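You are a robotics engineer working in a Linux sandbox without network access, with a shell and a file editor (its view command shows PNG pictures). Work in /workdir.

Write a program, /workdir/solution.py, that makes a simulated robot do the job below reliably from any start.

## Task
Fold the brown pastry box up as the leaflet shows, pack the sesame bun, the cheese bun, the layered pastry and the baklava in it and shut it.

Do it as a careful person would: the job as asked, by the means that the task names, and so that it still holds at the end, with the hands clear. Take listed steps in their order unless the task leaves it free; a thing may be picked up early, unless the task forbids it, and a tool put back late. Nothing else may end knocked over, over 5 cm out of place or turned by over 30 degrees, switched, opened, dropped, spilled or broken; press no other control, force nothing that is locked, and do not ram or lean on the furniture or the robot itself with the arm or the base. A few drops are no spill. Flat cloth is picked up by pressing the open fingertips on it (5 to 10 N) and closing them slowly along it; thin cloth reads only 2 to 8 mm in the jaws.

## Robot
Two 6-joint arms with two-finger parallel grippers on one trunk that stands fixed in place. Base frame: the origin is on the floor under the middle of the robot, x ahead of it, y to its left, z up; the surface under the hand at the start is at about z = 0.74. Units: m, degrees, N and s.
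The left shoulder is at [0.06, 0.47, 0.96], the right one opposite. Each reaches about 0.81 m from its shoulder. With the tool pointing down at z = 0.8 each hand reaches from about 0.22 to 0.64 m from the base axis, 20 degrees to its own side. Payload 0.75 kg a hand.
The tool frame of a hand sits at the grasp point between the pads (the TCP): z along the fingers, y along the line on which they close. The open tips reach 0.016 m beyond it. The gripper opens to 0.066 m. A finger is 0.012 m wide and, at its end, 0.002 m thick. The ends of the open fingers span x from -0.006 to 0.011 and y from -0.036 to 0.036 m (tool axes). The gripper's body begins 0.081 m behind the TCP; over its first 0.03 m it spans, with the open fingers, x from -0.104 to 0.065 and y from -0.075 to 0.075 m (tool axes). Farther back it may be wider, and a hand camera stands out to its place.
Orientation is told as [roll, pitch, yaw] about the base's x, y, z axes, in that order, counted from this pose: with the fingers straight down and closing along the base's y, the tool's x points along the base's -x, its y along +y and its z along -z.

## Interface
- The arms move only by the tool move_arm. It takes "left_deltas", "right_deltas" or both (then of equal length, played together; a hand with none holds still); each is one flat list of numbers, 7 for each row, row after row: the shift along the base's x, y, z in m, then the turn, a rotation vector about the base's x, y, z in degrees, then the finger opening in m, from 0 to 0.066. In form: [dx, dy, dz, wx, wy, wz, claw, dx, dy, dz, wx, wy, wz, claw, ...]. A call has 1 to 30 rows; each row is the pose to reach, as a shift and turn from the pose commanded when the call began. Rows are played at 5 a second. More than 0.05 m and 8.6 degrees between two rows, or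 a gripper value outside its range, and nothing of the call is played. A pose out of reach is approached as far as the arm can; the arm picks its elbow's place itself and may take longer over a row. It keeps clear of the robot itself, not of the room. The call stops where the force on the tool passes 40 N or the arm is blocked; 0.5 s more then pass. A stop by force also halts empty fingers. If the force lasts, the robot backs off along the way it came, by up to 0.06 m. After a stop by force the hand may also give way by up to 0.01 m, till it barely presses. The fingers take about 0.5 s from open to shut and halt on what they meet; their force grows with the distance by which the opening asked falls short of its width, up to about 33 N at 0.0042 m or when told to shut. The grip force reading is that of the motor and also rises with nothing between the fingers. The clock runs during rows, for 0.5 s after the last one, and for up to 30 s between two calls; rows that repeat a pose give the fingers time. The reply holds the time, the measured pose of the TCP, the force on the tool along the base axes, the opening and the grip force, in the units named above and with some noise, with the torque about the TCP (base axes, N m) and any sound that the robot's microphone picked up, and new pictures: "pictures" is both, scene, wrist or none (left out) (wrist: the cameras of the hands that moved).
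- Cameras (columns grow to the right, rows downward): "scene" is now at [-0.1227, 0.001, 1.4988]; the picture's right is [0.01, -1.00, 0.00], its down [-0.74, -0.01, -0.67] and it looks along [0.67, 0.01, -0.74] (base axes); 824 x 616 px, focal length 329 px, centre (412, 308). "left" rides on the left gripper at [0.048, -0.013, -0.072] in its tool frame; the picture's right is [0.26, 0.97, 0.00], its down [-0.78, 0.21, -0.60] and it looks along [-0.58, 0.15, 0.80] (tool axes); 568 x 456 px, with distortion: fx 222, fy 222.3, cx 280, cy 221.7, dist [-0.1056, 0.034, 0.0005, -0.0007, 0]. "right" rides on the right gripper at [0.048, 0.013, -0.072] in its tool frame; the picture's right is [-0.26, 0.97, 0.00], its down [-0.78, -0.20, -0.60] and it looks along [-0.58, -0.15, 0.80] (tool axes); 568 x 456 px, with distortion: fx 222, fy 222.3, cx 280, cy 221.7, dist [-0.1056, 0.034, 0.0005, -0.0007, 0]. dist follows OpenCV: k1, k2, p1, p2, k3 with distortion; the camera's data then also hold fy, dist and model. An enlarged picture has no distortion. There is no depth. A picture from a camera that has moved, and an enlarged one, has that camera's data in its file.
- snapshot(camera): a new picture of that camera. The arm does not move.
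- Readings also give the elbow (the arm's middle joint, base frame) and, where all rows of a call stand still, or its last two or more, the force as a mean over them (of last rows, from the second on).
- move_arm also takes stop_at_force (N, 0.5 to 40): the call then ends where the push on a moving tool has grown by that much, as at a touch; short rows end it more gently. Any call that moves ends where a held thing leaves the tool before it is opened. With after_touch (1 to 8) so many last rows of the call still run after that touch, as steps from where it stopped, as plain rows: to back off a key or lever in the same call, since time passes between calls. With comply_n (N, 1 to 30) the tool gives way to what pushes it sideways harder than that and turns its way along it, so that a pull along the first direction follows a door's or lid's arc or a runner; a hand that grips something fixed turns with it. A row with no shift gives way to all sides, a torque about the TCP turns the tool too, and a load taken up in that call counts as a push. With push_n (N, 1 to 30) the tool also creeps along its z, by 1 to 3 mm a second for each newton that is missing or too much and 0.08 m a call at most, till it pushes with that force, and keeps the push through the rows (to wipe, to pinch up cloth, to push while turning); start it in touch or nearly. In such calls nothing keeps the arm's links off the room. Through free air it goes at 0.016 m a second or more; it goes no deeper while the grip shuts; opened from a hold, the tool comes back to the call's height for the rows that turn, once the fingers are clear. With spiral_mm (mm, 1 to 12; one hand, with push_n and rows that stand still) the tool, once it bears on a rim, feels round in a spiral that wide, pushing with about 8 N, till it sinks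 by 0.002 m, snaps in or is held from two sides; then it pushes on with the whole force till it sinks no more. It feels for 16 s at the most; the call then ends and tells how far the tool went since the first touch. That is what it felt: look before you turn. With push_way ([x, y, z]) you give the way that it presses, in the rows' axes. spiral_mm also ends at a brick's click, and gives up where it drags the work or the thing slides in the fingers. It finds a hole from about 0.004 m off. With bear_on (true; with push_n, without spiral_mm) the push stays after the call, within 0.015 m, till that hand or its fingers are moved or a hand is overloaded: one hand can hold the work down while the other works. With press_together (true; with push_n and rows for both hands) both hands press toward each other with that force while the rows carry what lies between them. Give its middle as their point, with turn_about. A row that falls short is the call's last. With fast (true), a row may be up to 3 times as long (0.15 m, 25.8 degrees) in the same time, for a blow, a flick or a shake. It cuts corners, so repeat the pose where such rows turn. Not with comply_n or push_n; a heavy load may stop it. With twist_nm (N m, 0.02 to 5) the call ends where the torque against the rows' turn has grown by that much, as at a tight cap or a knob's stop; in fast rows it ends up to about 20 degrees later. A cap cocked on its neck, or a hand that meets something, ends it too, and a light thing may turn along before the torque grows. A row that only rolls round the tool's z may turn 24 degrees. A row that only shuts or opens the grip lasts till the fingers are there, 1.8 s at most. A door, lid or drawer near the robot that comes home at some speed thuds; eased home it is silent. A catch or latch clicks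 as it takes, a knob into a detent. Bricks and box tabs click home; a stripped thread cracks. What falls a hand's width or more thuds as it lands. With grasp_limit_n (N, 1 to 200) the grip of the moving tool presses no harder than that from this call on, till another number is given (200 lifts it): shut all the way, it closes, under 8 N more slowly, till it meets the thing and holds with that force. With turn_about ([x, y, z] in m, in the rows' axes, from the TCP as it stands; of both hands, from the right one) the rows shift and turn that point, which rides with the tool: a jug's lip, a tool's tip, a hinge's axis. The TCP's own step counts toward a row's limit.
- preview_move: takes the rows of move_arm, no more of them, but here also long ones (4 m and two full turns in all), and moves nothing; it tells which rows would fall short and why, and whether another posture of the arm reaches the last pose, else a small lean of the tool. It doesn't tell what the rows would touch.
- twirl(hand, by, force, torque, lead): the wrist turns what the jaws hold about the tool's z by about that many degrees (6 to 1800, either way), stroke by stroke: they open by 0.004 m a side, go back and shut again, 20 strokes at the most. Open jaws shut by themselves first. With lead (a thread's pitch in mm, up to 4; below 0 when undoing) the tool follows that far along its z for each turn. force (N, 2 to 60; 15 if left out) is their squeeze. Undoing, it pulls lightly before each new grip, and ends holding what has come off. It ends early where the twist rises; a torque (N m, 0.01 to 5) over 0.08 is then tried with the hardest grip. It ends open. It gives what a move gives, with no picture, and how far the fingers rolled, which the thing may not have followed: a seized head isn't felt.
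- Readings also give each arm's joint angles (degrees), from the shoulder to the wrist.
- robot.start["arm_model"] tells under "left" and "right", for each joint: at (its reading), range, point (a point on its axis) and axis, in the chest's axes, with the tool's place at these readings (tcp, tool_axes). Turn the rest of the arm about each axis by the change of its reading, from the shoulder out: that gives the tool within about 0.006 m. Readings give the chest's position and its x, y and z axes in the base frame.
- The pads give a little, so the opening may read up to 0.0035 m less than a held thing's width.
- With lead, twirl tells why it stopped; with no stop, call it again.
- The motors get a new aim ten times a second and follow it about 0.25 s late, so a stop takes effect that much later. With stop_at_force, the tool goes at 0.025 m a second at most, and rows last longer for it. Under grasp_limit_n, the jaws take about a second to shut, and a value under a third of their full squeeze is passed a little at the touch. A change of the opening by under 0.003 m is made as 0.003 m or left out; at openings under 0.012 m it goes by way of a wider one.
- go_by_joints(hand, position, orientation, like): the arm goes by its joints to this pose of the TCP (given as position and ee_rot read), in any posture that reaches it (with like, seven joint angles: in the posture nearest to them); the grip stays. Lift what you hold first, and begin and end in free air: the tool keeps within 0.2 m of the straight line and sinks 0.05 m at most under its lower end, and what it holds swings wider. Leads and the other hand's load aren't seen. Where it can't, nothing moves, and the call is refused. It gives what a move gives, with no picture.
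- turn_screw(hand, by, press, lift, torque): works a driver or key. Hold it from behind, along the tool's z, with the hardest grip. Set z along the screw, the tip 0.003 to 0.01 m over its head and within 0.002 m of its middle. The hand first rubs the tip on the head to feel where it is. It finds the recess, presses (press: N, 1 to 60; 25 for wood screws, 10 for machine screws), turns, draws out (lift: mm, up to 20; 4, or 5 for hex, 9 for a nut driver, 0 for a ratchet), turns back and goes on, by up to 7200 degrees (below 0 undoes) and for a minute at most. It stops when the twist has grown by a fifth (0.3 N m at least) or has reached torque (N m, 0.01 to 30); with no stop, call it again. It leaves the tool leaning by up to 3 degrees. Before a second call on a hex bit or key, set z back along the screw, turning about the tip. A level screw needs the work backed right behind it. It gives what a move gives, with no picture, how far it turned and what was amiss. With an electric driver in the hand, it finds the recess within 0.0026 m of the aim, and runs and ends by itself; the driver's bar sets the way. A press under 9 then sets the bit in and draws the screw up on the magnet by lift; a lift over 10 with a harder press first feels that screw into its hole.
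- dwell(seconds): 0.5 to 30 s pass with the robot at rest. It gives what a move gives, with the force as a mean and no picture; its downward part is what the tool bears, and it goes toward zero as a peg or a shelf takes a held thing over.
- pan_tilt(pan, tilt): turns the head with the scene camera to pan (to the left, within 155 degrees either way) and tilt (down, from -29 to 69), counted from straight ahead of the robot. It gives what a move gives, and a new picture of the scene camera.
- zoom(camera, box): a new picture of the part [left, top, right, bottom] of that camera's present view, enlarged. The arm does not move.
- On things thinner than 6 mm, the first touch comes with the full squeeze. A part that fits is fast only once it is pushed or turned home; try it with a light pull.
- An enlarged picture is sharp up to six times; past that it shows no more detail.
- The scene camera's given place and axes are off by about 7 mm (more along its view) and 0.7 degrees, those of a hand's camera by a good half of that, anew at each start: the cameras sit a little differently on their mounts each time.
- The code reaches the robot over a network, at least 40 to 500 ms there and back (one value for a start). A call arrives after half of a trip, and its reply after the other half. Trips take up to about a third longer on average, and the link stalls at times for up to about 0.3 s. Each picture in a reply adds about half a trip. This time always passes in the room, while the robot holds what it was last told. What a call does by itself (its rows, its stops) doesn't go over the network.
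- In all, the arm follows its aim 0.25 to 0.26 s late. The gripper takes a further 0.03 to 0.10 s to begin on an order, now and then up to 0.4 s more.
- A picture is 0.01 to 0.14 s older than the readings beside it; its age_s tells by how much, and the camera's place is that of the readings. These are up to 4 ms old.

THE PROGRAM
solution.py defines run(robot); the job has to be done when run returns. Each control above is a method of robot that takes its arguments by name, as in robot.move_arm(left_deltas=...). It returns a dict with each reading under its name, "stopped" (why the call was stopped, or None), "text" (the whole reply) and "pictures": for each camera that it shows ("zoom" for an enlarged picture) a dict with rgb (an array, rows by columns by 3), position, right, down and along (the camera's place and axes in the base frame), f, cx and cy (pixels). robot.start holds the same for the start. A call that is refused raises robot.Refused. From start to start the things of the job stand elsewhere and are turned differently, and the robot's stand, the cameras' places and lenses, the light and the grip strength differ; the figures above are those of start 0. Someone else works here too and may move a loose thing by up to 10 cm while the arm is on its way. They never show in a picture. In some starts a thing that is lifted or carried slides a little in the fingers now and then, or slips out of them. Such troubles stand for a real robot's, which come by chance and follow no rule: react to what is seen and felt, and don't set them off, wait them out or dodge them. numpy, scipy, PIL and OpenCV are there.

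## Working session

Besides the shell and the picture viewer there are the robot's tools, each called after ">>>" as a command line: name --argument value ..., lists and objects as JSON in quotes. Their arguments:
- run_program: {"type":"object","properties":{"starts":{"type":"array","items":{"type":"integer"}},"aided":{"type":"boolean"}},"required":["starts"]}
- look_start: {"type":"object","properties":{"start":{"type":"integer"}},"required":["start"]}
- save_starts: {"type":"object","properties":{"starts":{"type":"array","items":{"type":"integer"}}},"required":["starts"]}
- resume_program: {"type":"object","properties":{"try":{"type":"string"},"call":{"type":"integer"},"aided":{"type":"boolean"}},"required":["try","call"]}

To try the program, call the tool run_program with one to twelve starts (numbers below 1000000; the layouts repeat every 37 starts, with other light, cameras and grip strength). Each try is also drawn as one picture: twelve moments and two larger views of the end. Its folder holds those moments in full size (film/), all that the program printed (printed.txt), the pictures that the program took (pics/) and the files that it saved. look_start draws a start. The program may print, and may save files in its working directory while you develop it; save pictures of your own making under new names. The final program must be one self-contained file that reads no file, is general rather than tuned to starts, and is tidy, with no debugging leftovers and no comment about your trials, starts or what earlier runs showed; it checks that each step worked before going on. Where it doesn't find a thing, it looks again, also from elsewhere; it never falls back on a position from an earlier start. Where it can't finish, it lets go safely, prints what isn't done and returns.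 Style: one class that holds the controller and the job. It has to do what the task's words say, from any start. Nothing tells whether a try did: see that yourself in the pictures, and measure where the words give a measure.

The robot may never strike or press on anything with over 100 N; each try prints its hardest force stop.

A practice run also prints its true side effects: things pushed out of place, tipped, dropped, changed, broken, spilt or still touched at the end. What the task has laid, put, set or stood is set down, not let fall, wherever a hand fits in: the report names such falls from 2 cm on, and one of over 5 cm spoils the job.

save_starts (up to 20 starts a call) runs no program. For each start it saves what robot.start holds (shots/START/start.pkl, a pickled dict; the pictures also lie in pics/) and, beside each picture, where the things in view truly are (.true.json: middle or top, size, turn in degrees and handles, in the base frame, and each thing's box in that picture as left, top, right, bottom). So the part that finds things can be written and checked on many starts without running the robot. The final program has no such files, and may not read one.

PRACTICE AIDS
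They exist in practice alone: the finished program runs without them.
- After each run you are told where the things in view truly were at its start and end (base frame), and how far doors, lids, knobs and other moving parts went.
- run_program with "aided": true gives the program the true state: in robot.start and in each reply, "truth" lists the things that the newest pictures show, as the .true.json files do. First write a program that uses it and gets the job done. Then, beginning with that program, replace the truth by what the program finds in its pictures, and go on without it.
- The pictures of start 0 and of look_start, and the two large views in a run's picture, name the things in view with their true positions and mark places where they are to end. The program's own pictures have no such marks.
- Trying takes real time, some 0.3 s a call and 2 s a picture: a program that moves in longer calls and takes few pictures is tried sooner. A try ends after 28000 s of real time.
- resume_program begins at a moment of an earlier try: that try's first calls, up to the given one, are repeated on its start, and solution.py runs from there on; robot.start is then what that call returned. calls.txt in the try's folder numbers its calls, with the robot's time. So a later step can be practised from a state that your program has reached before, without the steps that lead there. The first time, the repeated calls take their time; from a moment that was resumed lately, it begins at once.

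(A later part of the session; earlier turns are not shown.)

```bash
cd /workdir && cat src/a_math.py
```

```text
"""Folds the pastry box as its leaflet shows, packs the four pastries and shuts the lid.

The hands and cameras are first calibrated on the flat blank. After that a hinged model of the box is
fitted to the pictures after every step, and all motions are laid out in the box's frame: origin in the
middle of its floor, Y toward the lid, X toward the far side wall. Units are m, N and degrees; only
joint angles are in radians.
"""
import re
from types import SimpleNamespace

import cv2
import numpy as np
from scipy.optimize import least_squares
from scipy.spatial.transform import Rotation

LEFT, RIGHT, SCENE = "left", "right", "scene"
MIRROR, OTHER = {LEFT: -1, RIGHT: 1}, {LEFT: RIGHT, RIGHT: LEFT}
X, Y, Z = np.eye(3)
NONE = np.zeros(3)
TABLE = 0.74
PLATFORM_X, PLATFORM_Z = 0.18, 0.833      # front edge and top of the plate that carries the arms


# ---------------------------------------------------------------- geometry

def vec(*values):
    return np.array(values, float)


def unit(v):
    return np.asarray(v, float) / np.linalg.norm(v)


def cos_sin(degrees):
    return np.cos(np.radians(degrees)), np.sin(np.radians(degrees))


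def turn(rotvec):
    return Rotation.from_rotvec(rotvec, degrees=True).as_matrix()


def turn_between(to, start):
    return Rotation.from_matrix(to @ start.T).as_rotvec(degrees=True)


def about_y(a):
    return np.array([[np.cos(a), 0, np.sin(a)], [0, 1, 0], [-np.sin(a), 0, np.cos(a)]])


def about_z(a):
    return np.array([[np.cos(a), -np.sin(a), 0], [np.sin(a), np.cos(a), 0], [0, 0, 1]])


def tool_axes(along, closing):
    """Tool orientation with the fingers along one direction and closing as nearly as can be along another."""
    z = unit(along)
    y = unit(closing - z * (closing @ z))
    return np.column_stack([np.cross(y, z), y, z])


def rigid(R, p):
    T = np.eye(4)
    T[:3, :3], T[:3, 3] = R, p
    return T


def nudge(six):
    """Rigid motion given as a shift and a rotation vector."""
    return rigid(turn(six[3:]), six[:3])


def flat_pose(x, y, yaw):
    return rigid(turn(yaw * Z), vec(x, y, TABLE))


def apply(T, points):
    return points @ T[:3, :3].T + T[:3, 3]


# ---------------------------------------------------------------- arm model

TOOL_DOWN = np.diag([-1.0, 1.0, -1.0])
UPPER_ARM, FOREARM, WRIST_TO_TCP = vec(0.06, 0, 0.3), 0.3, 0.1997
JOINT_RANGE = np.radians([[-175, 175], [-104, 70], [2, 178], [-175, 175], [-105, 126], [-175, 175]])
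JOINT_FRICTION = np.radians([0.25, 0.6, 0.46, 0.14, 0.14, 0.33])    # lag behind the command
FRICTION_PER_SAG = vec(0, 0.18, 0, 0, 0, 0)                         # further lag under load
JOINT_SAG = np.radians([0, 2.95, 1.75, 5.5, 4.5, 0])                # per metre of the hand's lever
JOINT_STIFFNESS = vec(70, 250, 200, 60, 90, 10)                     # N m per radian
TIP_X, TIP_Z, TIP_HALF_WIDTH, TIP_THICKNESS = 0.003, 0.015, 0.005, 0.002
FULL_GAP = 0.066


def shoulder(hand):
    return vec(0.06, -0.47 * MIRROR[hand], 0.96)


def forward(hand, q):
    """TCP position and orientation at the given joint angles."""
    m = MIRROR[hand]
    waist = about_z(m * q[0])
    forearm = waist @ about_y(q[1] + q[2])
    R = forearm @ about_z(m * q[3]) @ about_y(q[4]) @ about_z(m * q[5])
    return shoulder(hand) + waist @ about_y(q[1]) @ UPPER_ARM + forearm[:, 2] * FOREARM + R[:, 2] * WRIST_TO_TCP, R


def inverse(hand, p, R, near=None):
    """Joint angles for a TCP pose, with the wrist as near as can be to a given posture; None if out of reach."""
    m = MIRROR[hand]
    wrist = p - R[:, 2] * WRIST_TO_TCP - shoulder(hand)
    upper, kink = np.linalg.norm(UPPER_ARM), np.arctan2(UPPER_ARM[0], UPPER_ARM[2])
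    if np.linalg.norm(wrist) > upper + FOREARM:
        return None
    waist = np.arctan2(wrist[1], wrist[0])
    elbow = np.arccos((wrist @ wrist - upper ** 2 - FOREARM ** 2) / (2 * upper * FOREARM))
    pitch = np.arctan2(np.hypot(*wrist[:2]), wrist[2])
    pitch -= np.arctan2(FOREARM * np.sin(elbow), upper + FOREARM * np.cos(elbow))
    M = (about_z(waist) @ about_y(pitch + elbow)).T @ R
    q = vec(m * waist, pitch - kink, elbow + kink, m * np.arctan2(M[1, 2], M[0, 2]),
            np.arccos(np.clip(M[2, 2], -1, 1)), m * np.arctan2(M[2, 1], -M[2, 0]))
    if near is None:
        return q
    flipped = q + [0, 0, 0, np.pi, -2 * q[4], np.pi]
    options = [near + (c - near + np.pi) % (2 * np.pi) - np.pi for c in (q, flipped)]
    return min(options, key=lambda c: np.abs(c - near).sum())


def jacobian(hand, q, point):
    """Velocity of a point of the tool for each joint."""
    m = MIRROR[hand]
    waist = about_z(m * q[0])
    forearm = waist @ about_y(q[1] + q[2])
    p, R = forward(hand, q)
    base, wrist = shoulder(hand), p - R[:, 2] * WRIST_TO_TCP
    axes = [m * Z, waist[:, 1], waist[:, 1], m * forearm[:, 2], (forearm @ about_z(m * q[3]))[:, 1], m * R[:, 2]]
    pivots = [base, base, wrist - forearm[:, 2] * FOREARM, wrist, wrist, wrist]
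    return np.cross(axes, p + R @ point - np.array(pivots)).T


def sag(hand, q):
    return -JOINT_SAG * jacobian(hand, q, vec(-0.01, 0, -0.12))[2]


# ---------------------------------------------------------------- box model

CARD = 0.003
SIDE_X, END_Y, EAR_Y, WALL = 0.0865, 0.0915, 0.0884, 0.053
LID_X, LID_START, LID_END = 0.083, 0.1445, 0.319
(FLOOR, FRONT, TOP, INNER, BACK, LID, FLAP), PANEL_COUNT = range(7), 15
SIDE, WING = {1: 7, -1: 8}, {1: 9, -1: 10}
EAR = {(1, -1): 11, (1, 1): 12, (-1, -1): 13, (-1, 1): 14}


def blank_panels():
    """For each panel: its parent, a point on its crease, the way it extends from there and its outline."""
    def mirrored(half):
        return half + [(-x, y) for x, y in half[::-1]]

    panels = {
        FLOOR: (None, (0, 0), (0, 0), mirrored([(SIDE_X, -END_Y), (SIDE_X, END_Y)])),
        FRONT: (FLOOR, (0, -END_Y), (0, -1), mirrored([(0.088, -END_Y), (0.088, -0.1445)])),
        TOP: (FRONT, (0, -0.1445), (0, -1), mirrored([(0.0845, -0.1445), (0.0845, -0.152)])),
        INNER: (TOP, (0, -0.152), (0, -1), mirrored([(0.0845, -0.152), (0.0815, -0.2035), (0.065, -0.2035),
                                                    (0.0635, -0.2065), (0.0325, -0.2065), (0.031, -0.2035)])),
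        BACK: (FLOOR, (0, END_Y), (0, 1), mirrored([(0.087, END_Y), (0.087, LID_START)])),
        LID: (BACK, (0, LID_START), (0, 1), mirrored([(LID_X, LID_START), (LID_X, LID_END)])),
        FLAP: (LID, (0, LID_END), (0, 1), mirrored([(0.0785, LID_END), (0.0665, 0.365)]))}
    side = [(SIDE_X, -EAR_Y), (0.14, -EAR_Y), (0.14, EAR_Y), (SIDE_X, EAR_Y)]
    wing = [(LID_X, 0.1513), (0.091, 0.153), (0.101, 0.16), (0.111, 0.17), (0.12, 0.184), (0.129, 0.201),
            (0.129, 0.2955), (LID_X, 0.313)]
    ear = [(0.0905, EAR_Y), (0.1385, EAR_Y), (0.1385, 0.129), (0.1295, 0.149), (0.0905, 0.149)]
    for e in (1, -1):
        panels[SIDE[e]] = (FLOOR, (e * SIDE_X, 0), (e, 0), [(e * x, y) for x, y in side])
        panels[WING[e]] = (LID, (e * LID_X, 0), (e, 0), [(e * x, y) for x, y in wing])
        for f in (1, -1):
            panels[EAR[e, f]] = (SIDE[e], (0, f * EAR_Y), (0, f), [(e * x, f * y) for x, y in ear])
    return [panels[i] for i in range(PANEL_COUNT)]


PANELS = blank_panels()
SLOTS = [[(e * x, y) for x, y in ((0.03, -0.0872), (0.0665, -0.0872), (0.0665, -0.0832), (0.03, -0.0832))]
         for e in (1, -1)]
OUTLINES = [(i, panel[3]) for i, panel in enumerate(PANELS)] + [(-1, slot) for slot in SLOTS]
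MAP_CORNER, MAP_SCALE = vec(-0.175, -0.25), 2000


def panel_map():
    labels = np.full((1300, 700), -1, np.int16)
    for i, outline in OUTLINES:
        corners = np.round((np.array(outline) - MAP_CORNER) * MAP_SCALE * 16 - 8).astype(np.int32)
        cv2.fillPoly(labels, [corners], i, shift=4)
    return labels


PANEL_MAP = panel_map()


def panel_at(xy):
    """The panel at points of the flat blank, -1 beside it."""
    cell = ((xy - MAP_CORNER) * MAP_SCALE).astype(int)
    return PANEL_MAP[np.clip(cell[..., 1], 0, 1299), np.clip(cell[..., 0], 0, 699)]


def edge_samples():
    """Points along all cuts and creases of the blank."""
    rows = []
    for i, outline in OUTLINES:
        i, outline = max(i, FLOOR), np.array(outline)
        for a, b in zip(outline, np.roll(outline, -1, 0)):
            count, along = int(np.linalg.norm(b - a) / 0.005), unit(b - a)
            for share in (np.arange(count) + 0.5) / max(count, 1):
                p, out = a + (b - a) * share, vec(along[1], -along[0])
                out = out if panel_at(p - out * 0.001) == i else -out
                beyond = panel_at(p + out * 0.0007)
                if beyond < 0 or beyond == PANELS[i][0]:
                    rows.append((*p, *along, *out, i, beyond >= 0))
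    rows = np.array(rows)
    return SimpleNamespace(at=rows[:, :2], along=rows[:, 2:4], out=rows[:, 4:6], panel=rows[:, 6].astype(int),
                           crease=rows[:, 7] > 0)


EDGES = edge_samples()


def panel_poses(pose, folds):
    """For each panel the motion that takes its place in the flat blank (mid-card) to its present one."""
    poses = [pose @ rigid(np.eye(3), Z * CARD / 2)]
    for (parent, crease, way, _), angle in zip(PANELS[1:], folds[1:]):
        crease, way, (c, s) = vec(*crease, 0), vec(*way, 0), cos_sin(angle)
        R = np.eye(3) + (c - 1) * (np.outer(way, way) + np.outer(Z, Z)) + s * (np.outer(Z, way) - np.outer(way, Z))
        poses.append(poses[parent] @ rigid(R, crease - R @ crease))
    return np.array(poses)


# ---------------------------------------------------------------- pictures

def make_view(picture):
    """A picture with its camera as the robot tells it, made ready for finding edges."""
    u, _, v = np.linalg.svd(np.array([picture["right"], picture["down"], picture["along"]], float).T)
    told = rigid(u @ v, picture["position"])
    rgb = np.ascontiguousarray(picture["rgb"][..., :3])
    red, blue = rgb[..., 0].astype(int), rgb[..., 2].astype(int)
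    robot = ((red < 50) | ((red - blue < 18) & (red < 130))).astype(np.uint8)
    robot = cv2.dilate(cv2.morphologyEx(robot, cv2.MORPH_OPEN, np.ones((7, 7), np.uint8)), np.ones((9, 9), np.uint8))
    lens = picture.get("dist")
    return SimpleNamespace(
        told=told, pose=told, rgb=rgb, hidden=robot.astype(np.float32),
        focal=vec(picture["f"], picture.get("fy") or picture["f"]), centre=vec(picture["cx"], picture["cy"]) - 0.5,
        lens=np.zeros(5) if lens is None else np.array(lens, float),
        log=np.log(cv2.GaussianBlur(rgb.astype(np.float32), (0, 0), 0.8) + 12))


def project(view, points):
    d = (points - view.pose[:3, 3]) @ view.pose[:3, :3]
    depth = np.maximum(d[..., 2], 1e-3)
    x, y = d[..., 0] / depth, d[..., 1] / depth
    r = np.minimum(x * x + y * y, 4.0)
    k1, k2, p1, p2, k3 = view.lens
    radial = 1 + r * (k1 + r * (k2 + r * k3))
    bent = [x * radial + 2 * p1 * x * y + p2 * (r + 2 * x * x), y * radial + p1 * (r + 2 * y * y) + 2 * p2 * x * y]
    return np.stack(bent, -1) * view.focal + view.centre


def sample(image, pixels, outside=0):
    pixels = pixels.astype(np.float32)
    return cv2.remap(image, pixels[..., 0], pixels[..., 1], cv2.INTER_LINEAR,
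                     borderMode=cv2.BORDER_CONSTANT, borderValue=outside)


def edge_points(view, poses):
    """Both corners of each card edge as the view shows them, and the edge's direction."""
    T = poses[EDGES.panel]
    at, along, out = (np.einsum("nij,nj->ni", T[:, :3, :2], a) for a in (EDGES.at, EDGES.along, EDGES.out))
    at = at + T[:, :3, 3]
    to_eye = view.pose[:3, 3] - at
    face = T[:, :3, 2] * np.sign((T[:, :3, 2] * to_eye).sum(1))[:, None] * CARD / 2
    return at + face, np.where(((out * to_eye).sum(1) > 0)[:, None], at - face, at + face), along


def in_sight(view, poses, points):
    """Which edge points lie before the camera with no other panel in between."""
    eye = view.pose[:3, 3]
    seen = (points - eye) @ view.pose[:3, 2] > 0.02
    for i, T in enumerate(poses):
        a, b = (points - T[:3, 3]) @ T[:3, :3], (eye - T[:3, 3]) @ T[:3, :3]
        share = a[:, 2] / (a[:, 2] - b[2] + 1e-12)
        crossing = a[:, :2] + (b[:2] - a[:, :2]) * np.clip(share, 0, 1)[:, None]
        seen &= ~((EDGES.panel != i) & (share > 0) & (share < 1) & (np.abs(a[:, 2]) > 0.002) & (panel_at(crossing) == i))
    return seen


def edge_contrast(view, pose, folds, reach):
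    """Contrast of the picture at each pixel offset across each visible edge point of the model."""
    poses = panel_poses(pose, folds)
    near, far, along = edge_points(view, poses)
    a, b = project(view, near), project(view, far)
    use = in_sight(view, poses, near) & (~EDGES.crease | (np.abs(folds[EDGES.panel]) > 25))
    index = np.flatnonzero(use & (sample(view.hidden, a[None], 1)[0] < 0.01))
    a, b = a[index], b[index]
    if not len(index):
        return index, a, a, np.zeros((0, 2 * reach + 1))
    tangent = project(view, near[index] + along[index] * 0.002) - a
    length = np.linalg.norm(tangent, axis=1, keepdims=True) + 1e-9
    normal = tangent[:, ::-1] * (1, -1) / length
    tangent *= np.minimum(1, 4 / length)
    contrast = 0
    for corner in (a, b):
        pixels = corner[:, None] + normal[:, None] * np.arange(-reach - 1, reach + 2.0)[:, None]
        strip = np.mean([sample(view.log, pixels + tangent[:, None] * k) for k in (-1, -0.5, 0, 0.5, 1)], 0)
        step = strip[:, 2:] - strip[:, :-2]
        grey = step.mean(2)
        strength = np.sqrt(grey ** 2 + 4 * ((step - grey[..., None]) ** 2).sum(2))
        contrast = contrast + np.where(sample(view.hidden, pixels, 1)[:, 1:-1] > 0.01, 0, strength) / 2
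    return index, a, normal, contrast


def fit_box(views, pose, folds, spread, free=(), fold_spread=20, reaches=(12, 8, 5, 3, 3)):
    """Draws the model onto the edges in the pictures by moving the box and turning the creases in free."""
    free = list(free)
    prior = np.r_[spread, [fold_spread] * len(free)] ** -2.0
    x, information = np.zeros(len(prior)), np.diag(prior)
    hit, panel = np.zeros(0), np.zeros(0, int)

    def state(x):
        turned = folds.copy()
        turned[free] += x[6:]
        return rigid(turn(x[3:6]) @ pose[:3, :3], pose[:3, 3] + x[:3]), turned

    steps = np.r_[[1e-4] * 3, [0.02] * 3, [0.1] * len(free)]
    for reach in reaches:
        varied = [panel_poses(*state(x + step)) for step in np.diag(steps)]
        offsets, found = np.arange(-reach, reach + 1.0), []
        for view in views:
            index, a, normal, contrast = edge_contrast(view, *state(x), reach)
            merit = np.minimum(contrast, 0.3) * np.exp(-0.6 * (offsets / reach) ** 2) + contrast * 1e-3
            best = np.clip(merit.argmax(1), 1, 2 * reach - 1)
            before, peak, after = (contrast[np.arange(len(index)), best + k] for k in (-1, 0, 1))
            miss = offsets[best] + np.clip((before - after) / np.minimum(before - 2 * peak + after, -1e-6) / 2, -0.5, 0.5)
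            slopes = [((project(view, edge_points(view, p)[0][index]) - a) * normal).sum(1) for p in varied]
            found.append((np.array(slopes).T / steps, miss, np.clip((peak - 0.025) / 0.08, 0, 1), EDGES.panel[index]))
        J, miss, trust, panel = (np.concatenate(column) for column in zip(*found))
        change = np.zeros(len(x))
        for slack in (reach, reach / 2, reach / 3, reach / 3):
            weight = 0.25 * trust / (1 + ((miss - J @ change) / max(slack, 1)) ** 2) ** 2
            information = J.T @ (J * weight[:, None]) + np.diag(prior)
            change = np.linalg.solve(information, J.T @ (weight * miss) - prior * x)
        x = x + change
        hit = trust * (np.abs(miss - J @ change) < 1.5)
    fitted_pose, fitted_folds = state(x)
    return SimpleNamespace(pose=fitted_pose, folds=fitted_folds, covariance=np.linalg.inv(information),
                           hits=hit.sum(), quality=hit.sum() / max(len(hit), 20),
                           panel_hits=np.bincount(panel, hit, PANEL_COUNT),
                           panel_points=np.bincount(panel, minlength=PANEL_COUNT))


def top_view(view, image, xs, ys, height=0.0):
    """The image as seen from straight above, rows along x and columns along y."""
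    x, y = np.meshgrid(xs, ys, indexing="ij")
    return sample(image, project(view, np.stack([x, y, np.full(x.shape, TABLE + height)], -1)))


def blank_candidates(view):
    """Places and turns at which the flat blank's shape best covers what is yellower than the table."""
    cell = 0.004
    xs, ys = np.arange(-0.2, 1.2, cell), np.arange(-0.8, 1.0, cell)
    red, green, blue = np.moveaxis(top_view(view, cv2.blur(view.rgb, (3, 3)), xs, ys).astype(np.float32) + 1, -1, 0)
    unseen = (top_view(view, 1 - view.hidden, xs, ys) < 0.5) | (xs < PLATFORM_X + 0.05)[:, None]
    warm = ~unseen & (blue < 0.8 * red)
    hue = (green - blue) / np.maximum(red - blue, 1)
    yellow = np.where(warm, np.clip((hue - np.median(hue[warm])) / 0.15, -0.5, 1), np.where(unseen, 0.1, -0.5))
    u, v = np.meshgrid(*[np.arange(-100, 101) * cell] * 2, indexing="ij")
    found = []
    for yaw in range(-90, 91, 3):
        inside = (panel_at(np.stack([u, v], -1) @ turn(yaw * Z)[:2, :2]) >= 0).astype(np.float32)
        rim = cv2.dilate(inside, np.ones((13, 13), np.uint8)) - inside
        score = cv2.matchTemplate(yellow.astype(np.float32), inside - rim, cv2.TM_CCORR)
        i, j = np.unravel_index(score.argmax(), score.shape)
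        found.append((score[i, j], xs[i + 100], ys[j + 100], yaw))
    return [flat_pose(*place) for _, *place in sorted(found, reverse=True)[:4]]
```

```bash
cd /workdir && cat src/b_ctrl.py
```

```text
class Setback(Exception):
    """A step did not go as planned."""


class PastryBoxJob:
    """Drives both arms in calibrated coordinates and does the job."""

    def __init__(self, robot):
        self.robot = robot
        self.reading = dict(robot.start)
        self.head = robot.start["pictures"][SCENE]
        self.joint_offset = {hand: np.zeros(6) for hand in MIRROR}
        self.mount = {camera: np.zeros(6) for camera in (LEFT, RIGHT, SCENE)}
        self.box, self.folds = None, np.zeros(PANEL_COUNT)
        self.hands = {hand: SimpleNamespace(finger=0, lag=np.zeros(6), trim=np.zeros(6)) for hand in MIRROR}
        for hand, state in self.hands.items():
            self.take_up(hand)
            state.sent = state.sent[0], TOOL_DOWN

    # ------------------------------------------------------------ motion

    def call(self, control, **arguments):
        try:
            reply = getattr(self.robot, control)(**arguments)
        except self.robot.Refused as refusal:
            raise Setback(f"{control} was refused: {refusal}") from None
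        self.reading.update(reply)
        return reply

    def told_pose(self, hand):
        R = Rotation.from_euler("xyz", self.reading[hand + "_ee_rot"], degrees=True).as_matrix() @ TOOL_DOWN
        return np.array(self.reading[hand + "_position"]), R

    def joints(self, hand):
        coarse = np.radians(self.reading[hand + "_joint angles"])[[0, 1, 3, 4, 5, 6]]
        q = inverse(hand, *self.told_pose(hand), coarse)
        return coarse if q is None else q

    def gap(self, hand):
        return self.reading[hand + "_grip_width"]

    def tip_in_tool(self, hand, gap):
        """The steered point: the end of one finger's inner face, or midway between the two."""
        return vec(TIP_X, self.hands[hand].finger * gap / 2, TIP_Z)

    def tip(self, hand):
        p, R = forward(hand, self.joints(hand) + self.joint_offset[hand])
        return p + R @ self.tip_in_tool(hand, self.gap(hand))

    def miss(self, hand):
        """How far the tip is from where it was sent."""
        return self.tip(hand) - self.hands[hand].p

    def steer_finger(self, hand, finger):
        state = self.hands[hand]
        state.p = state.p + state.R[:, 1] * (finger - state.finger) * state.gap / 2
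        state.finger = finger

    def resting_command(self, hand):
        """The command that keeps the hand where it is; the robot falls back on it after a stop."""
        q = self.joints(hand)
        return forward(hand, q - sag(hand, q))

    def take_up(self, hand):
        """Goes on from where the hand is."""
        state = self.hands[hand]
        state.p, state.R = self.tip(hand), forward(hand, self.joints(hand) + self.joint_offset[hand])[1]
        state.q, state.gap, state.push, state.sent = self.joints(hand), self.gap(hand), NONE, self.resting_command(hand)

    def posture(self, hand, p, R, gap, near=None):
        """Joint readings that put the tip at p, None if the arm has none."""
        q = inverse(hand, p - R @ self.tip_in_tool(hand, gap), R, near)
        if q is None:
            return None
        q = q - self.joint_offset[hand]
        return q if ((q > JOINT_RANGE[:, 0]) & (q < JOINT_RANGE[:, 1])).all() else None

    def spread_out(self, paths, step, twist):
        """Fills the paths in with small steps, the same number for each hand."""
        keys = ("p", "R", "gap", "push")
        rows = {hand: [{key: getattr(self.hands[hand], key) for key in keys}] for hand in paths}
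        for k in range(max(map(len, paths.values()))):
            legs = {hand: (rows[hand][-1], {**rows[hand][-1], **path[min(k, len(path) - 1)]})
                    for hand, path in paths.items()}
            count = max(max(np.linalg.norm(b["p"] - a["p"]) / step, np.linalg.norm(turn_between(b["R"], a["R"])) / twist)
                        for a, b in legs.values())
            count = max(1, int(np.ceil(count - 1e-6)))
            for hand, (a, b) in legs.items():
                for share in np.arange(1, count + 1) / count:
                    row = {key: a[key] * (1 - share) + b[key] * share for key in ("p", "gap", "push")}
                    rows[hand].append({**row, "R": turn(turn_between(b["R"], a["R"]) * share) @ a["R"]})
        return {hand: path[1:] for hand, path in rows.items()}

    def commands(self, hand, rows):
        """Poses to command so that the soft joints reach the rows and press with the rows' push."""
        state, out = self.hands[hand], []
        last, lag = state.q, state.lag
        for row in rows:
            q = self.posture(hand, row["p"], row["R"], row["gap"], last)
            if q is None or row["p"][2] < TABLE - 0.006:
                raise Setback(f"the {hand} hand cannot go to {np.round(row['p'], 3)}")
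            lag, last = np.clip(lag + (q - last) / np.radians(0.25), -1, 1), q
            give = jacobian(hand, q, self.tip_in_tool(hand, row["gap"])).T @ row["push"] / JOINT_STIFFNESS
            droop = sag(hand, q)
            lead = (JOINT_FRICTION + FRICTION_PER_SAG * np.abs(droop)) * lag
            out.append((*forward(hand, q - droop + lead + give + state.trim), row["gap"]))
        return out, dict(rows[-1], q=last, lag=lag)

    def move(self, paths, step=0.03, twist=7, hold=0, **options):
        """Moves the hands along lists of waypoints, each with any of p, R, gap and push, and stays hold rows."""
        paths = {hand: [path] if isinstance(path, dict) else path for hand, path in paths.items()}
        rows = {hand: path + path[-1:] * hold for hand, path in self.spread_out(paths, step, twist).items()}
        planned = {hand: self.commands(hand, path) for hand, path in rows.items()}
        reply = self.play([dict(zip(rows, poses)) for poses in zip(*(poses for poses, _ in planned.values()))], **options)
        for hand, (_, reached) in planned.items():
            vars(self.hands[hand]).update(reached)
        return reply

    def within_limits(self, goals):
        """The commands with more of them in between wherever a step is longer than the robot allows."""
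        rows = [{hand: self.hands[hand].sent for hand in goals[0]}]
        for goal in goals:
            legs = {hand: (p, R, goal[hand][0] - p, turn_between(goal[hand][1], R)) for hand, (p, R, *_) in rows[-1].items()}
            count = 1 + int(max(max(np.linalg.norm(leg[2]) / 0.048, np.linalg.norm(leg[3]) / 8.3) for leg in legs.values()))
            rows += [{hand: (p + shift * share, turn(twist * share) @ R, goal[hand][2])
                      for hand, (p, R, shift, twist) in legs.items()} for share in np.arange(1, count + 1) / count]
        return rows[1:]

    def play(self, goals, pictures=None, carrying=False, **options):
        """Sends the commands; card that slips from between the fingers halts the robot but is no reason to end."""
        while goals:
            goals = self.within_limits(goals)
            batch, goals = goals[:30], goals[30:]
            for hand in batch[0]:
                p0, R0 = self.hands[hand].sent
                options[hand + "_deltas"] = [float(x) for p, R, gap in (row[hand] for row in batch)
                                             for x in (*(p - p0), *turn_between(R, R0), np.clip(gap, 0, FULL_GAP))]
            if pictures and not goals:
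                options["pictures"] = pictures
            reply = self.call("move_arm", **options)
            slipped = re.search(r"row (\d+).*left the tool", reply["stopped"] or "")
            if slipped and not carrying:
                resting = {hand: (*state.sent, state.gap) for hand, state in self.hands.items()}
                goals = [{**resting, **row} for row in batch[int(slipped[1]) - 1:] + goals]
                for hand, state in self.hands.items():
                    state.sent = self.resting_command(hand)
            elif reply["stopped"] or "short" in reply["text"]:
                for hand in (MIRROR if reply["stopped"] else batch[0]):
                    self.take_up(hand)
                raise Setback(f"the arm was stopped: {reply['stopped'] or 'out of reach'}")
            else:
                for hand, (p, R, _) in batch[-1].items():
                    self.hands[hand].sent = p, R
        return reply

    def settle(self, hand):
        """In free air: takes out what the tip is still off."""
        state = self.hands[hand]
        state.trim = np.clip(state.trim + state.q - self.joints(hand), -0.02, 0.02)

    def travel(self, goals, **options):
        """Long moves through free air, evenly in the joints and never lower than their ends."""
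        paths = {}
        for hand, goal in goals.items():
            state = self.hands[hand]
            goal = {"R": state.R, "gap": state.gap, **goal}
            q = self.posture(hand, goal["p"], goal["R"], goal["gap"])
            if q is None:
                raise Setback(f"the {hand} hand cannot reach {np.round(goal['p'], 3)}")
            paths[hand], state.trim = [], np.zeros(6)
            count = 2 + int(np.abs(q - state.q).max() / np.radians(7))
            for share in np.arange(1, count + 1) / count:
                p, R = forward(hand, state.q + (q - state.q) * share + self.joint_offset[hand])
                p = p + R @ self.tip_in_tool(hand, goal["gap"])
                p[2] = max(p[2], min(state.p[2], goal["p"][2]))
                paths[hand].append(dict(p=p, R=R, gap=goal["gap"], push=NONE))
        return self.move(paths, step=0.047, twist=8.2, **options)

    def raised(self, hand, height):
        p = self.hands[hand].p
        return vec(p[0], p[1], max(p[2], TABLE + height))

    def lift(self, *hands, height=0.1):
        """Takes the hands straight up, with the jaws a little open so that no card comes along."""
        self.move({hand: [dict(push=NONE), dict(p=self.raised(hand, height), gap=max(self.hands[hand].gap, 0.012))]
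                   for hand in hands})

    def park(self, *hands):
        for hand in hands:
            self.steer_finger(hand, 0)
        if any(self.hands[hand].p[2] < TABLE + 0.09 for hand in hands):
            self.lift(*hands)
        self.travel({hand: dict(p=vec(0.33, -0.44 * MIRROR[hand], 1.0), R=self.leaning(0, 0, 45, False)) for hand in hands},
                    hold=1)
        for hand in hands:
            self.resync(hand)

    def resync(self, hand):
        """In free air: a hand that rests far from its goal shows that the robot's commanded pose is another."""
        state = self.hands[hand]
        (p, R), (goal, axes) = self.told_pose(hand), forward(hand, state.q)
        if np.linalg.norm(p - goal) > 0.005 or np.linalg.norm(turn_between(R, axes)) > 1.5:
            state.sent = state.sent[0] + p - goal, R @ axes.T @ state.sent[1]

    # ------------------------------------------------------------ the box's frame

    def at(self, x, y, z=0.0):
        return apply(self.box, vec(x, y, z))

    def way(self, x, y, z=0.0):
        return self.box[:3, :3] @ vec(x, y, z)

    def in_box(self, p):
        return (p - self.box[:3, 3]) @ self.box[:3, :3]

    def leaning(self, to_x, to_y, facing, in_box=True):
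        """Tool orientation with the wrist leaning toward X and Y and the hand's camera facing a bearing."""
        c, s = cos_sin(facing)
        R = tool_axes(-vec(*np.tan(np.radians([to_x, to_y])), 1), vec(-s, c, 0))
        return self.box[:3, :3] @ R if in_box else R

    def reaching(self, hand, points, facing, lean=(0, 0), reach=0.575):
        """The orientation with the least added lean toward the shoulder that brings all points within reach."""
        toward = unit((shoulder(hand) - np.mean(points, 0))[:2]) @ self.box[:2, :2]
        for extra in np.arange(0, 1.3, 0.05):
            R = self.leaning(*np.degrees(np.arctan(np.tan(np.radians(lean)) + extra * toward)), facing)
            if np.linalg.norm(np.array(points) - R[:, 2] * (WRIST_TO_TCP + TIP_Z) - shoulder(hand), axis=1).max() < reach:
                return R
        raise Setback(f"the box is out of the {hand} hand's reach")

    def tip_clearance(self, hand, R):
        """How far the lowest corner of the fingertip lies below the steered point."""
        finger = self.hands[hand].finger
        thickness = abs(R[2, 1]) if finger == 0 else max(0, -finger * R[2, 1])
        return abs(R[2, 0]) * TIP_HALF_WIDTH + thickness * TIP_THICKNESS

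    # ------------------------------------------------------------ seeing

    def camera_pose(self, view, joint_offset, mount):
        pose = view.told @ nudge(mount)
        if view.camera == SCENE:
            return pose
        true, told = (rigid(*forward(view.camera, view.q + offset)[::-1]) for offset in (joint_offset, 0))
        return true @ np.linalg.inv(told) @ pose

    def view(self, camera, picture):
        view = make_view(picture)
        view.camera, view.q = camera, None if camera == SCENE else self.joints(camera)
        view.pose = self.camera_pose(view, self.joint_offset.get(camera), self.mount[camera])
        return view

    def hand_view(self, hand):
        return self.view(hand, self.call("snapshot", camera=hand)["pictures"][hand])

    def scene_view(self, points):
        """An enlarged picture of the head camera that shows all the points."""
        head = self.view(SCENE, self.head)
        pixels, size = project(head, points), np.array(head.rgb.shape[1::-1])
        half = np.minimum(((pixels.max(0) - pixels.min(0)) / size).max() / 2 * size + 12, size / 2)
        middle = np.clip((pixels.max(0) + pixels.min(0)) / 2, half, size - half)
        window = [int(x) for x in (*(middle - half), *(middle + half))]
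        return self.view(SCENE, self.call("zoom", camera=SCENE, box=window)["pictures"]["zoom"])

    def box_view(self):
        poses = panel_poses(self.box, self.folds)
        return self.scene_view(np.vstack([apply(T, np.c_[panel[3], np.zeros(len(panel[3]))])
                                          for T, panel in zip(poses, PANELS)]))

    def find_blank(self):
        """Finds the flat blank anywhere on the table and returns a close view of it with the fit."""
        self.head = self.call("pan_tilt", pan=8, tilt=54)["pictures"][SCENE]
        view = self.view(SCENE, self.head)
        spread = (0.01, 0.01, 0.01, 0.5, 0.5, 3)
        fits = [fit_box([view], pose, self.folds, spread, reaches=(6, 4, 3, 3)) for pose in blank_candidates(view)]
        self.box = max(fits, key=lambda fit: fit.hits).pose
        view = self.box_view()
        fit = fit_box([view], self.box, self.folds, (0.02, 0.02, 0.02, 2, 2, 3))
        if fit.quality < 0.5:
            raise Setback("the flat box is not in sight")
        self.box = flat_pose(*fit.pose[:2, 3], turn_between(fit.pose[:3, :3], np.eye(3))[2])
        return view, fit

    def look(self, free=(), hands=(), scene=True, **options):
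        """Brings the box's place and the creases in free up to date."""
        views = [self.box_view()] * scene + [self.hand_view(hand) for hand in hands]
        fit = fit_box(views, self.box, self.folds, (0.01, 0.01, 1e-4, 0.01, 0.01, 3), free,
                      **{"reaches": (20, 12, 8, 5, 3, 3), **options})
        self.box, self.folds = flat_pose(*fit.pose[:2, 3], turn_between(fit.pose[:3, :3], np.eye(3))[2]), fit.folds
        return fit

    # ------------------------------------------------------------ calibration

    def calibrate(self):
        """Finds the joints' offsets and the cameras' places from pictures of the blank in several postures."""
        postures = {LEFT: [(0, 0, 90), (-25, 0, 45), (20, 0, 0), (0, 30, -30), (0, 0, -90), (0, -20, 10)],
                    RIGHT: [(-10, -25, 90), (0, -5, 80), (-30, -10, 55), (-20, -35, 35), (15, -20, 5), (-5, -30, -25)]}
        shots = [self.measure_shot(*self.find_blank())]
        for hand, over in ((LEFT, -0.03), (RIGHT, -0.13)):
            for to_x, to_y, facing in postures[hand]:
                R, p = self.leaning(to_x, to_y, facing, False), self.at(0, over, 0.13)
                p[0] = np.clip(p[0], 0.33, 0.46)
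                while np.linalg.norm(p - R[:, 2] * (WRIST_TO_TCP + TIP_Z) - shoulder(hand)) > 0.575:
                    p[1] -= 0.01 * MIRROR[hand]
                reply = self.travel({hand: dict(p=p, R=R, gap=FULL_GAP)}, hold=2, pictures="wrist")
                view = self.view(hand, reply["pictures"][hand])
                fit = self.fit_loosely(view, self.tip(hand))
                if fit.quality > 0.7 and fit.hits > 60:
                    shots.append(self.measure_shot(view, fit))
                    self.solve_calibration(shots)
            self.park(hand)

    def fit_loosely(self, view, tip):
        """Fits the blank to a picture of a hand whose pose may be some degrees off."""
        best = None
        for tilt in [NONE] + [sign * 3 * axis for axis in (X, Y, Z) for sign in (1, -1)]:
            start = rigid(turn(tilt), tip - turn(tilt) @ tip) @ self.box
            fit = fit_box([view], start, self.folds, (0.02, 0.02, 0.02, 6, 6, 6), reaches=(20, 14, 10, 7, 5, 3, 3))
            if best is None or fit.hits > best.hits:
                best = fit
            if best.quality > 0.9:
                break
        return best

    @staticmethod
    def measure_shot(view, fit):
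        """The blank's pose before the camera, with weights that allow for what the model leaves out."""
        lever = np.radians(np.cross(np.eye(3), fit.pose[:3, 3] - view.pose[:3, 3]).T)
        carry = np.block([[np.eye(3), lever], [np.zeros((3, 3)), np.eye(3)]])
        covariance = fit.covariance + carry @ np.diag([0.0004] * 3 + [0.1 * (view.camera != SCENE)] * 3) ** 2 @ carry.T
        return SimpleNamespace(view=view, seen=fit.pose, then=view.pose, weights=np.linalg.inv(np.linalg.cholesky(covariance)))

    def solve_calibration(self, shots):
        joint_spread = np.radians([0.6, 0.8, 0.8, 2.2, 2.2, 2.2])
        hand_spread, scene_spread = [0.003] * 3 + [0.35] * 3, [0.006, 0.006, 0.01, 0.6, 0.6, 0.6]
        spread = np.r_[joint_spread, joint_spread, hand_spread, hand_spread, scene_spread]

        def unpack(x):
            parts = (x[:30] * spread).reshape(5, 6)
            return (dict(zip((LEFT, RIGHT), parts)), dict(zip((LEFT, RIGHT, SCENE), parts[2:])),
                    self.box @ nudge(vec(x[30] / 100, x[31] / 100, 0, 0, 0, x[32])))

        def misfit(x):
            offsets, mounts, box = unpack(x)
            out = [x[:30]]
            for shot in shots:
                camera = shot.view.camera
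                seen = shot.then @ np.linalg.inv(self.camera_pose(shot.view, offsets.get(camera), mounts[camera])) @ box
                out.append(shot.weights @ np.r_[seen[:3, 3] - shot.seen[:3, 3], turn_between(seen[:3, :3], shot.seen[:3, :3])])
            return np.concatenate(out)

        solution = least_squares(misfit, np.zeros(33), loss="soft_l1", f_scale=2)
        self.joint_offset, self.mount, self.box = unpack(solution.x)
        for hand, state in self.hands.items():
            sent = state.sent
            self.take_up(hand)
            state.sent = sent
        return solution
```

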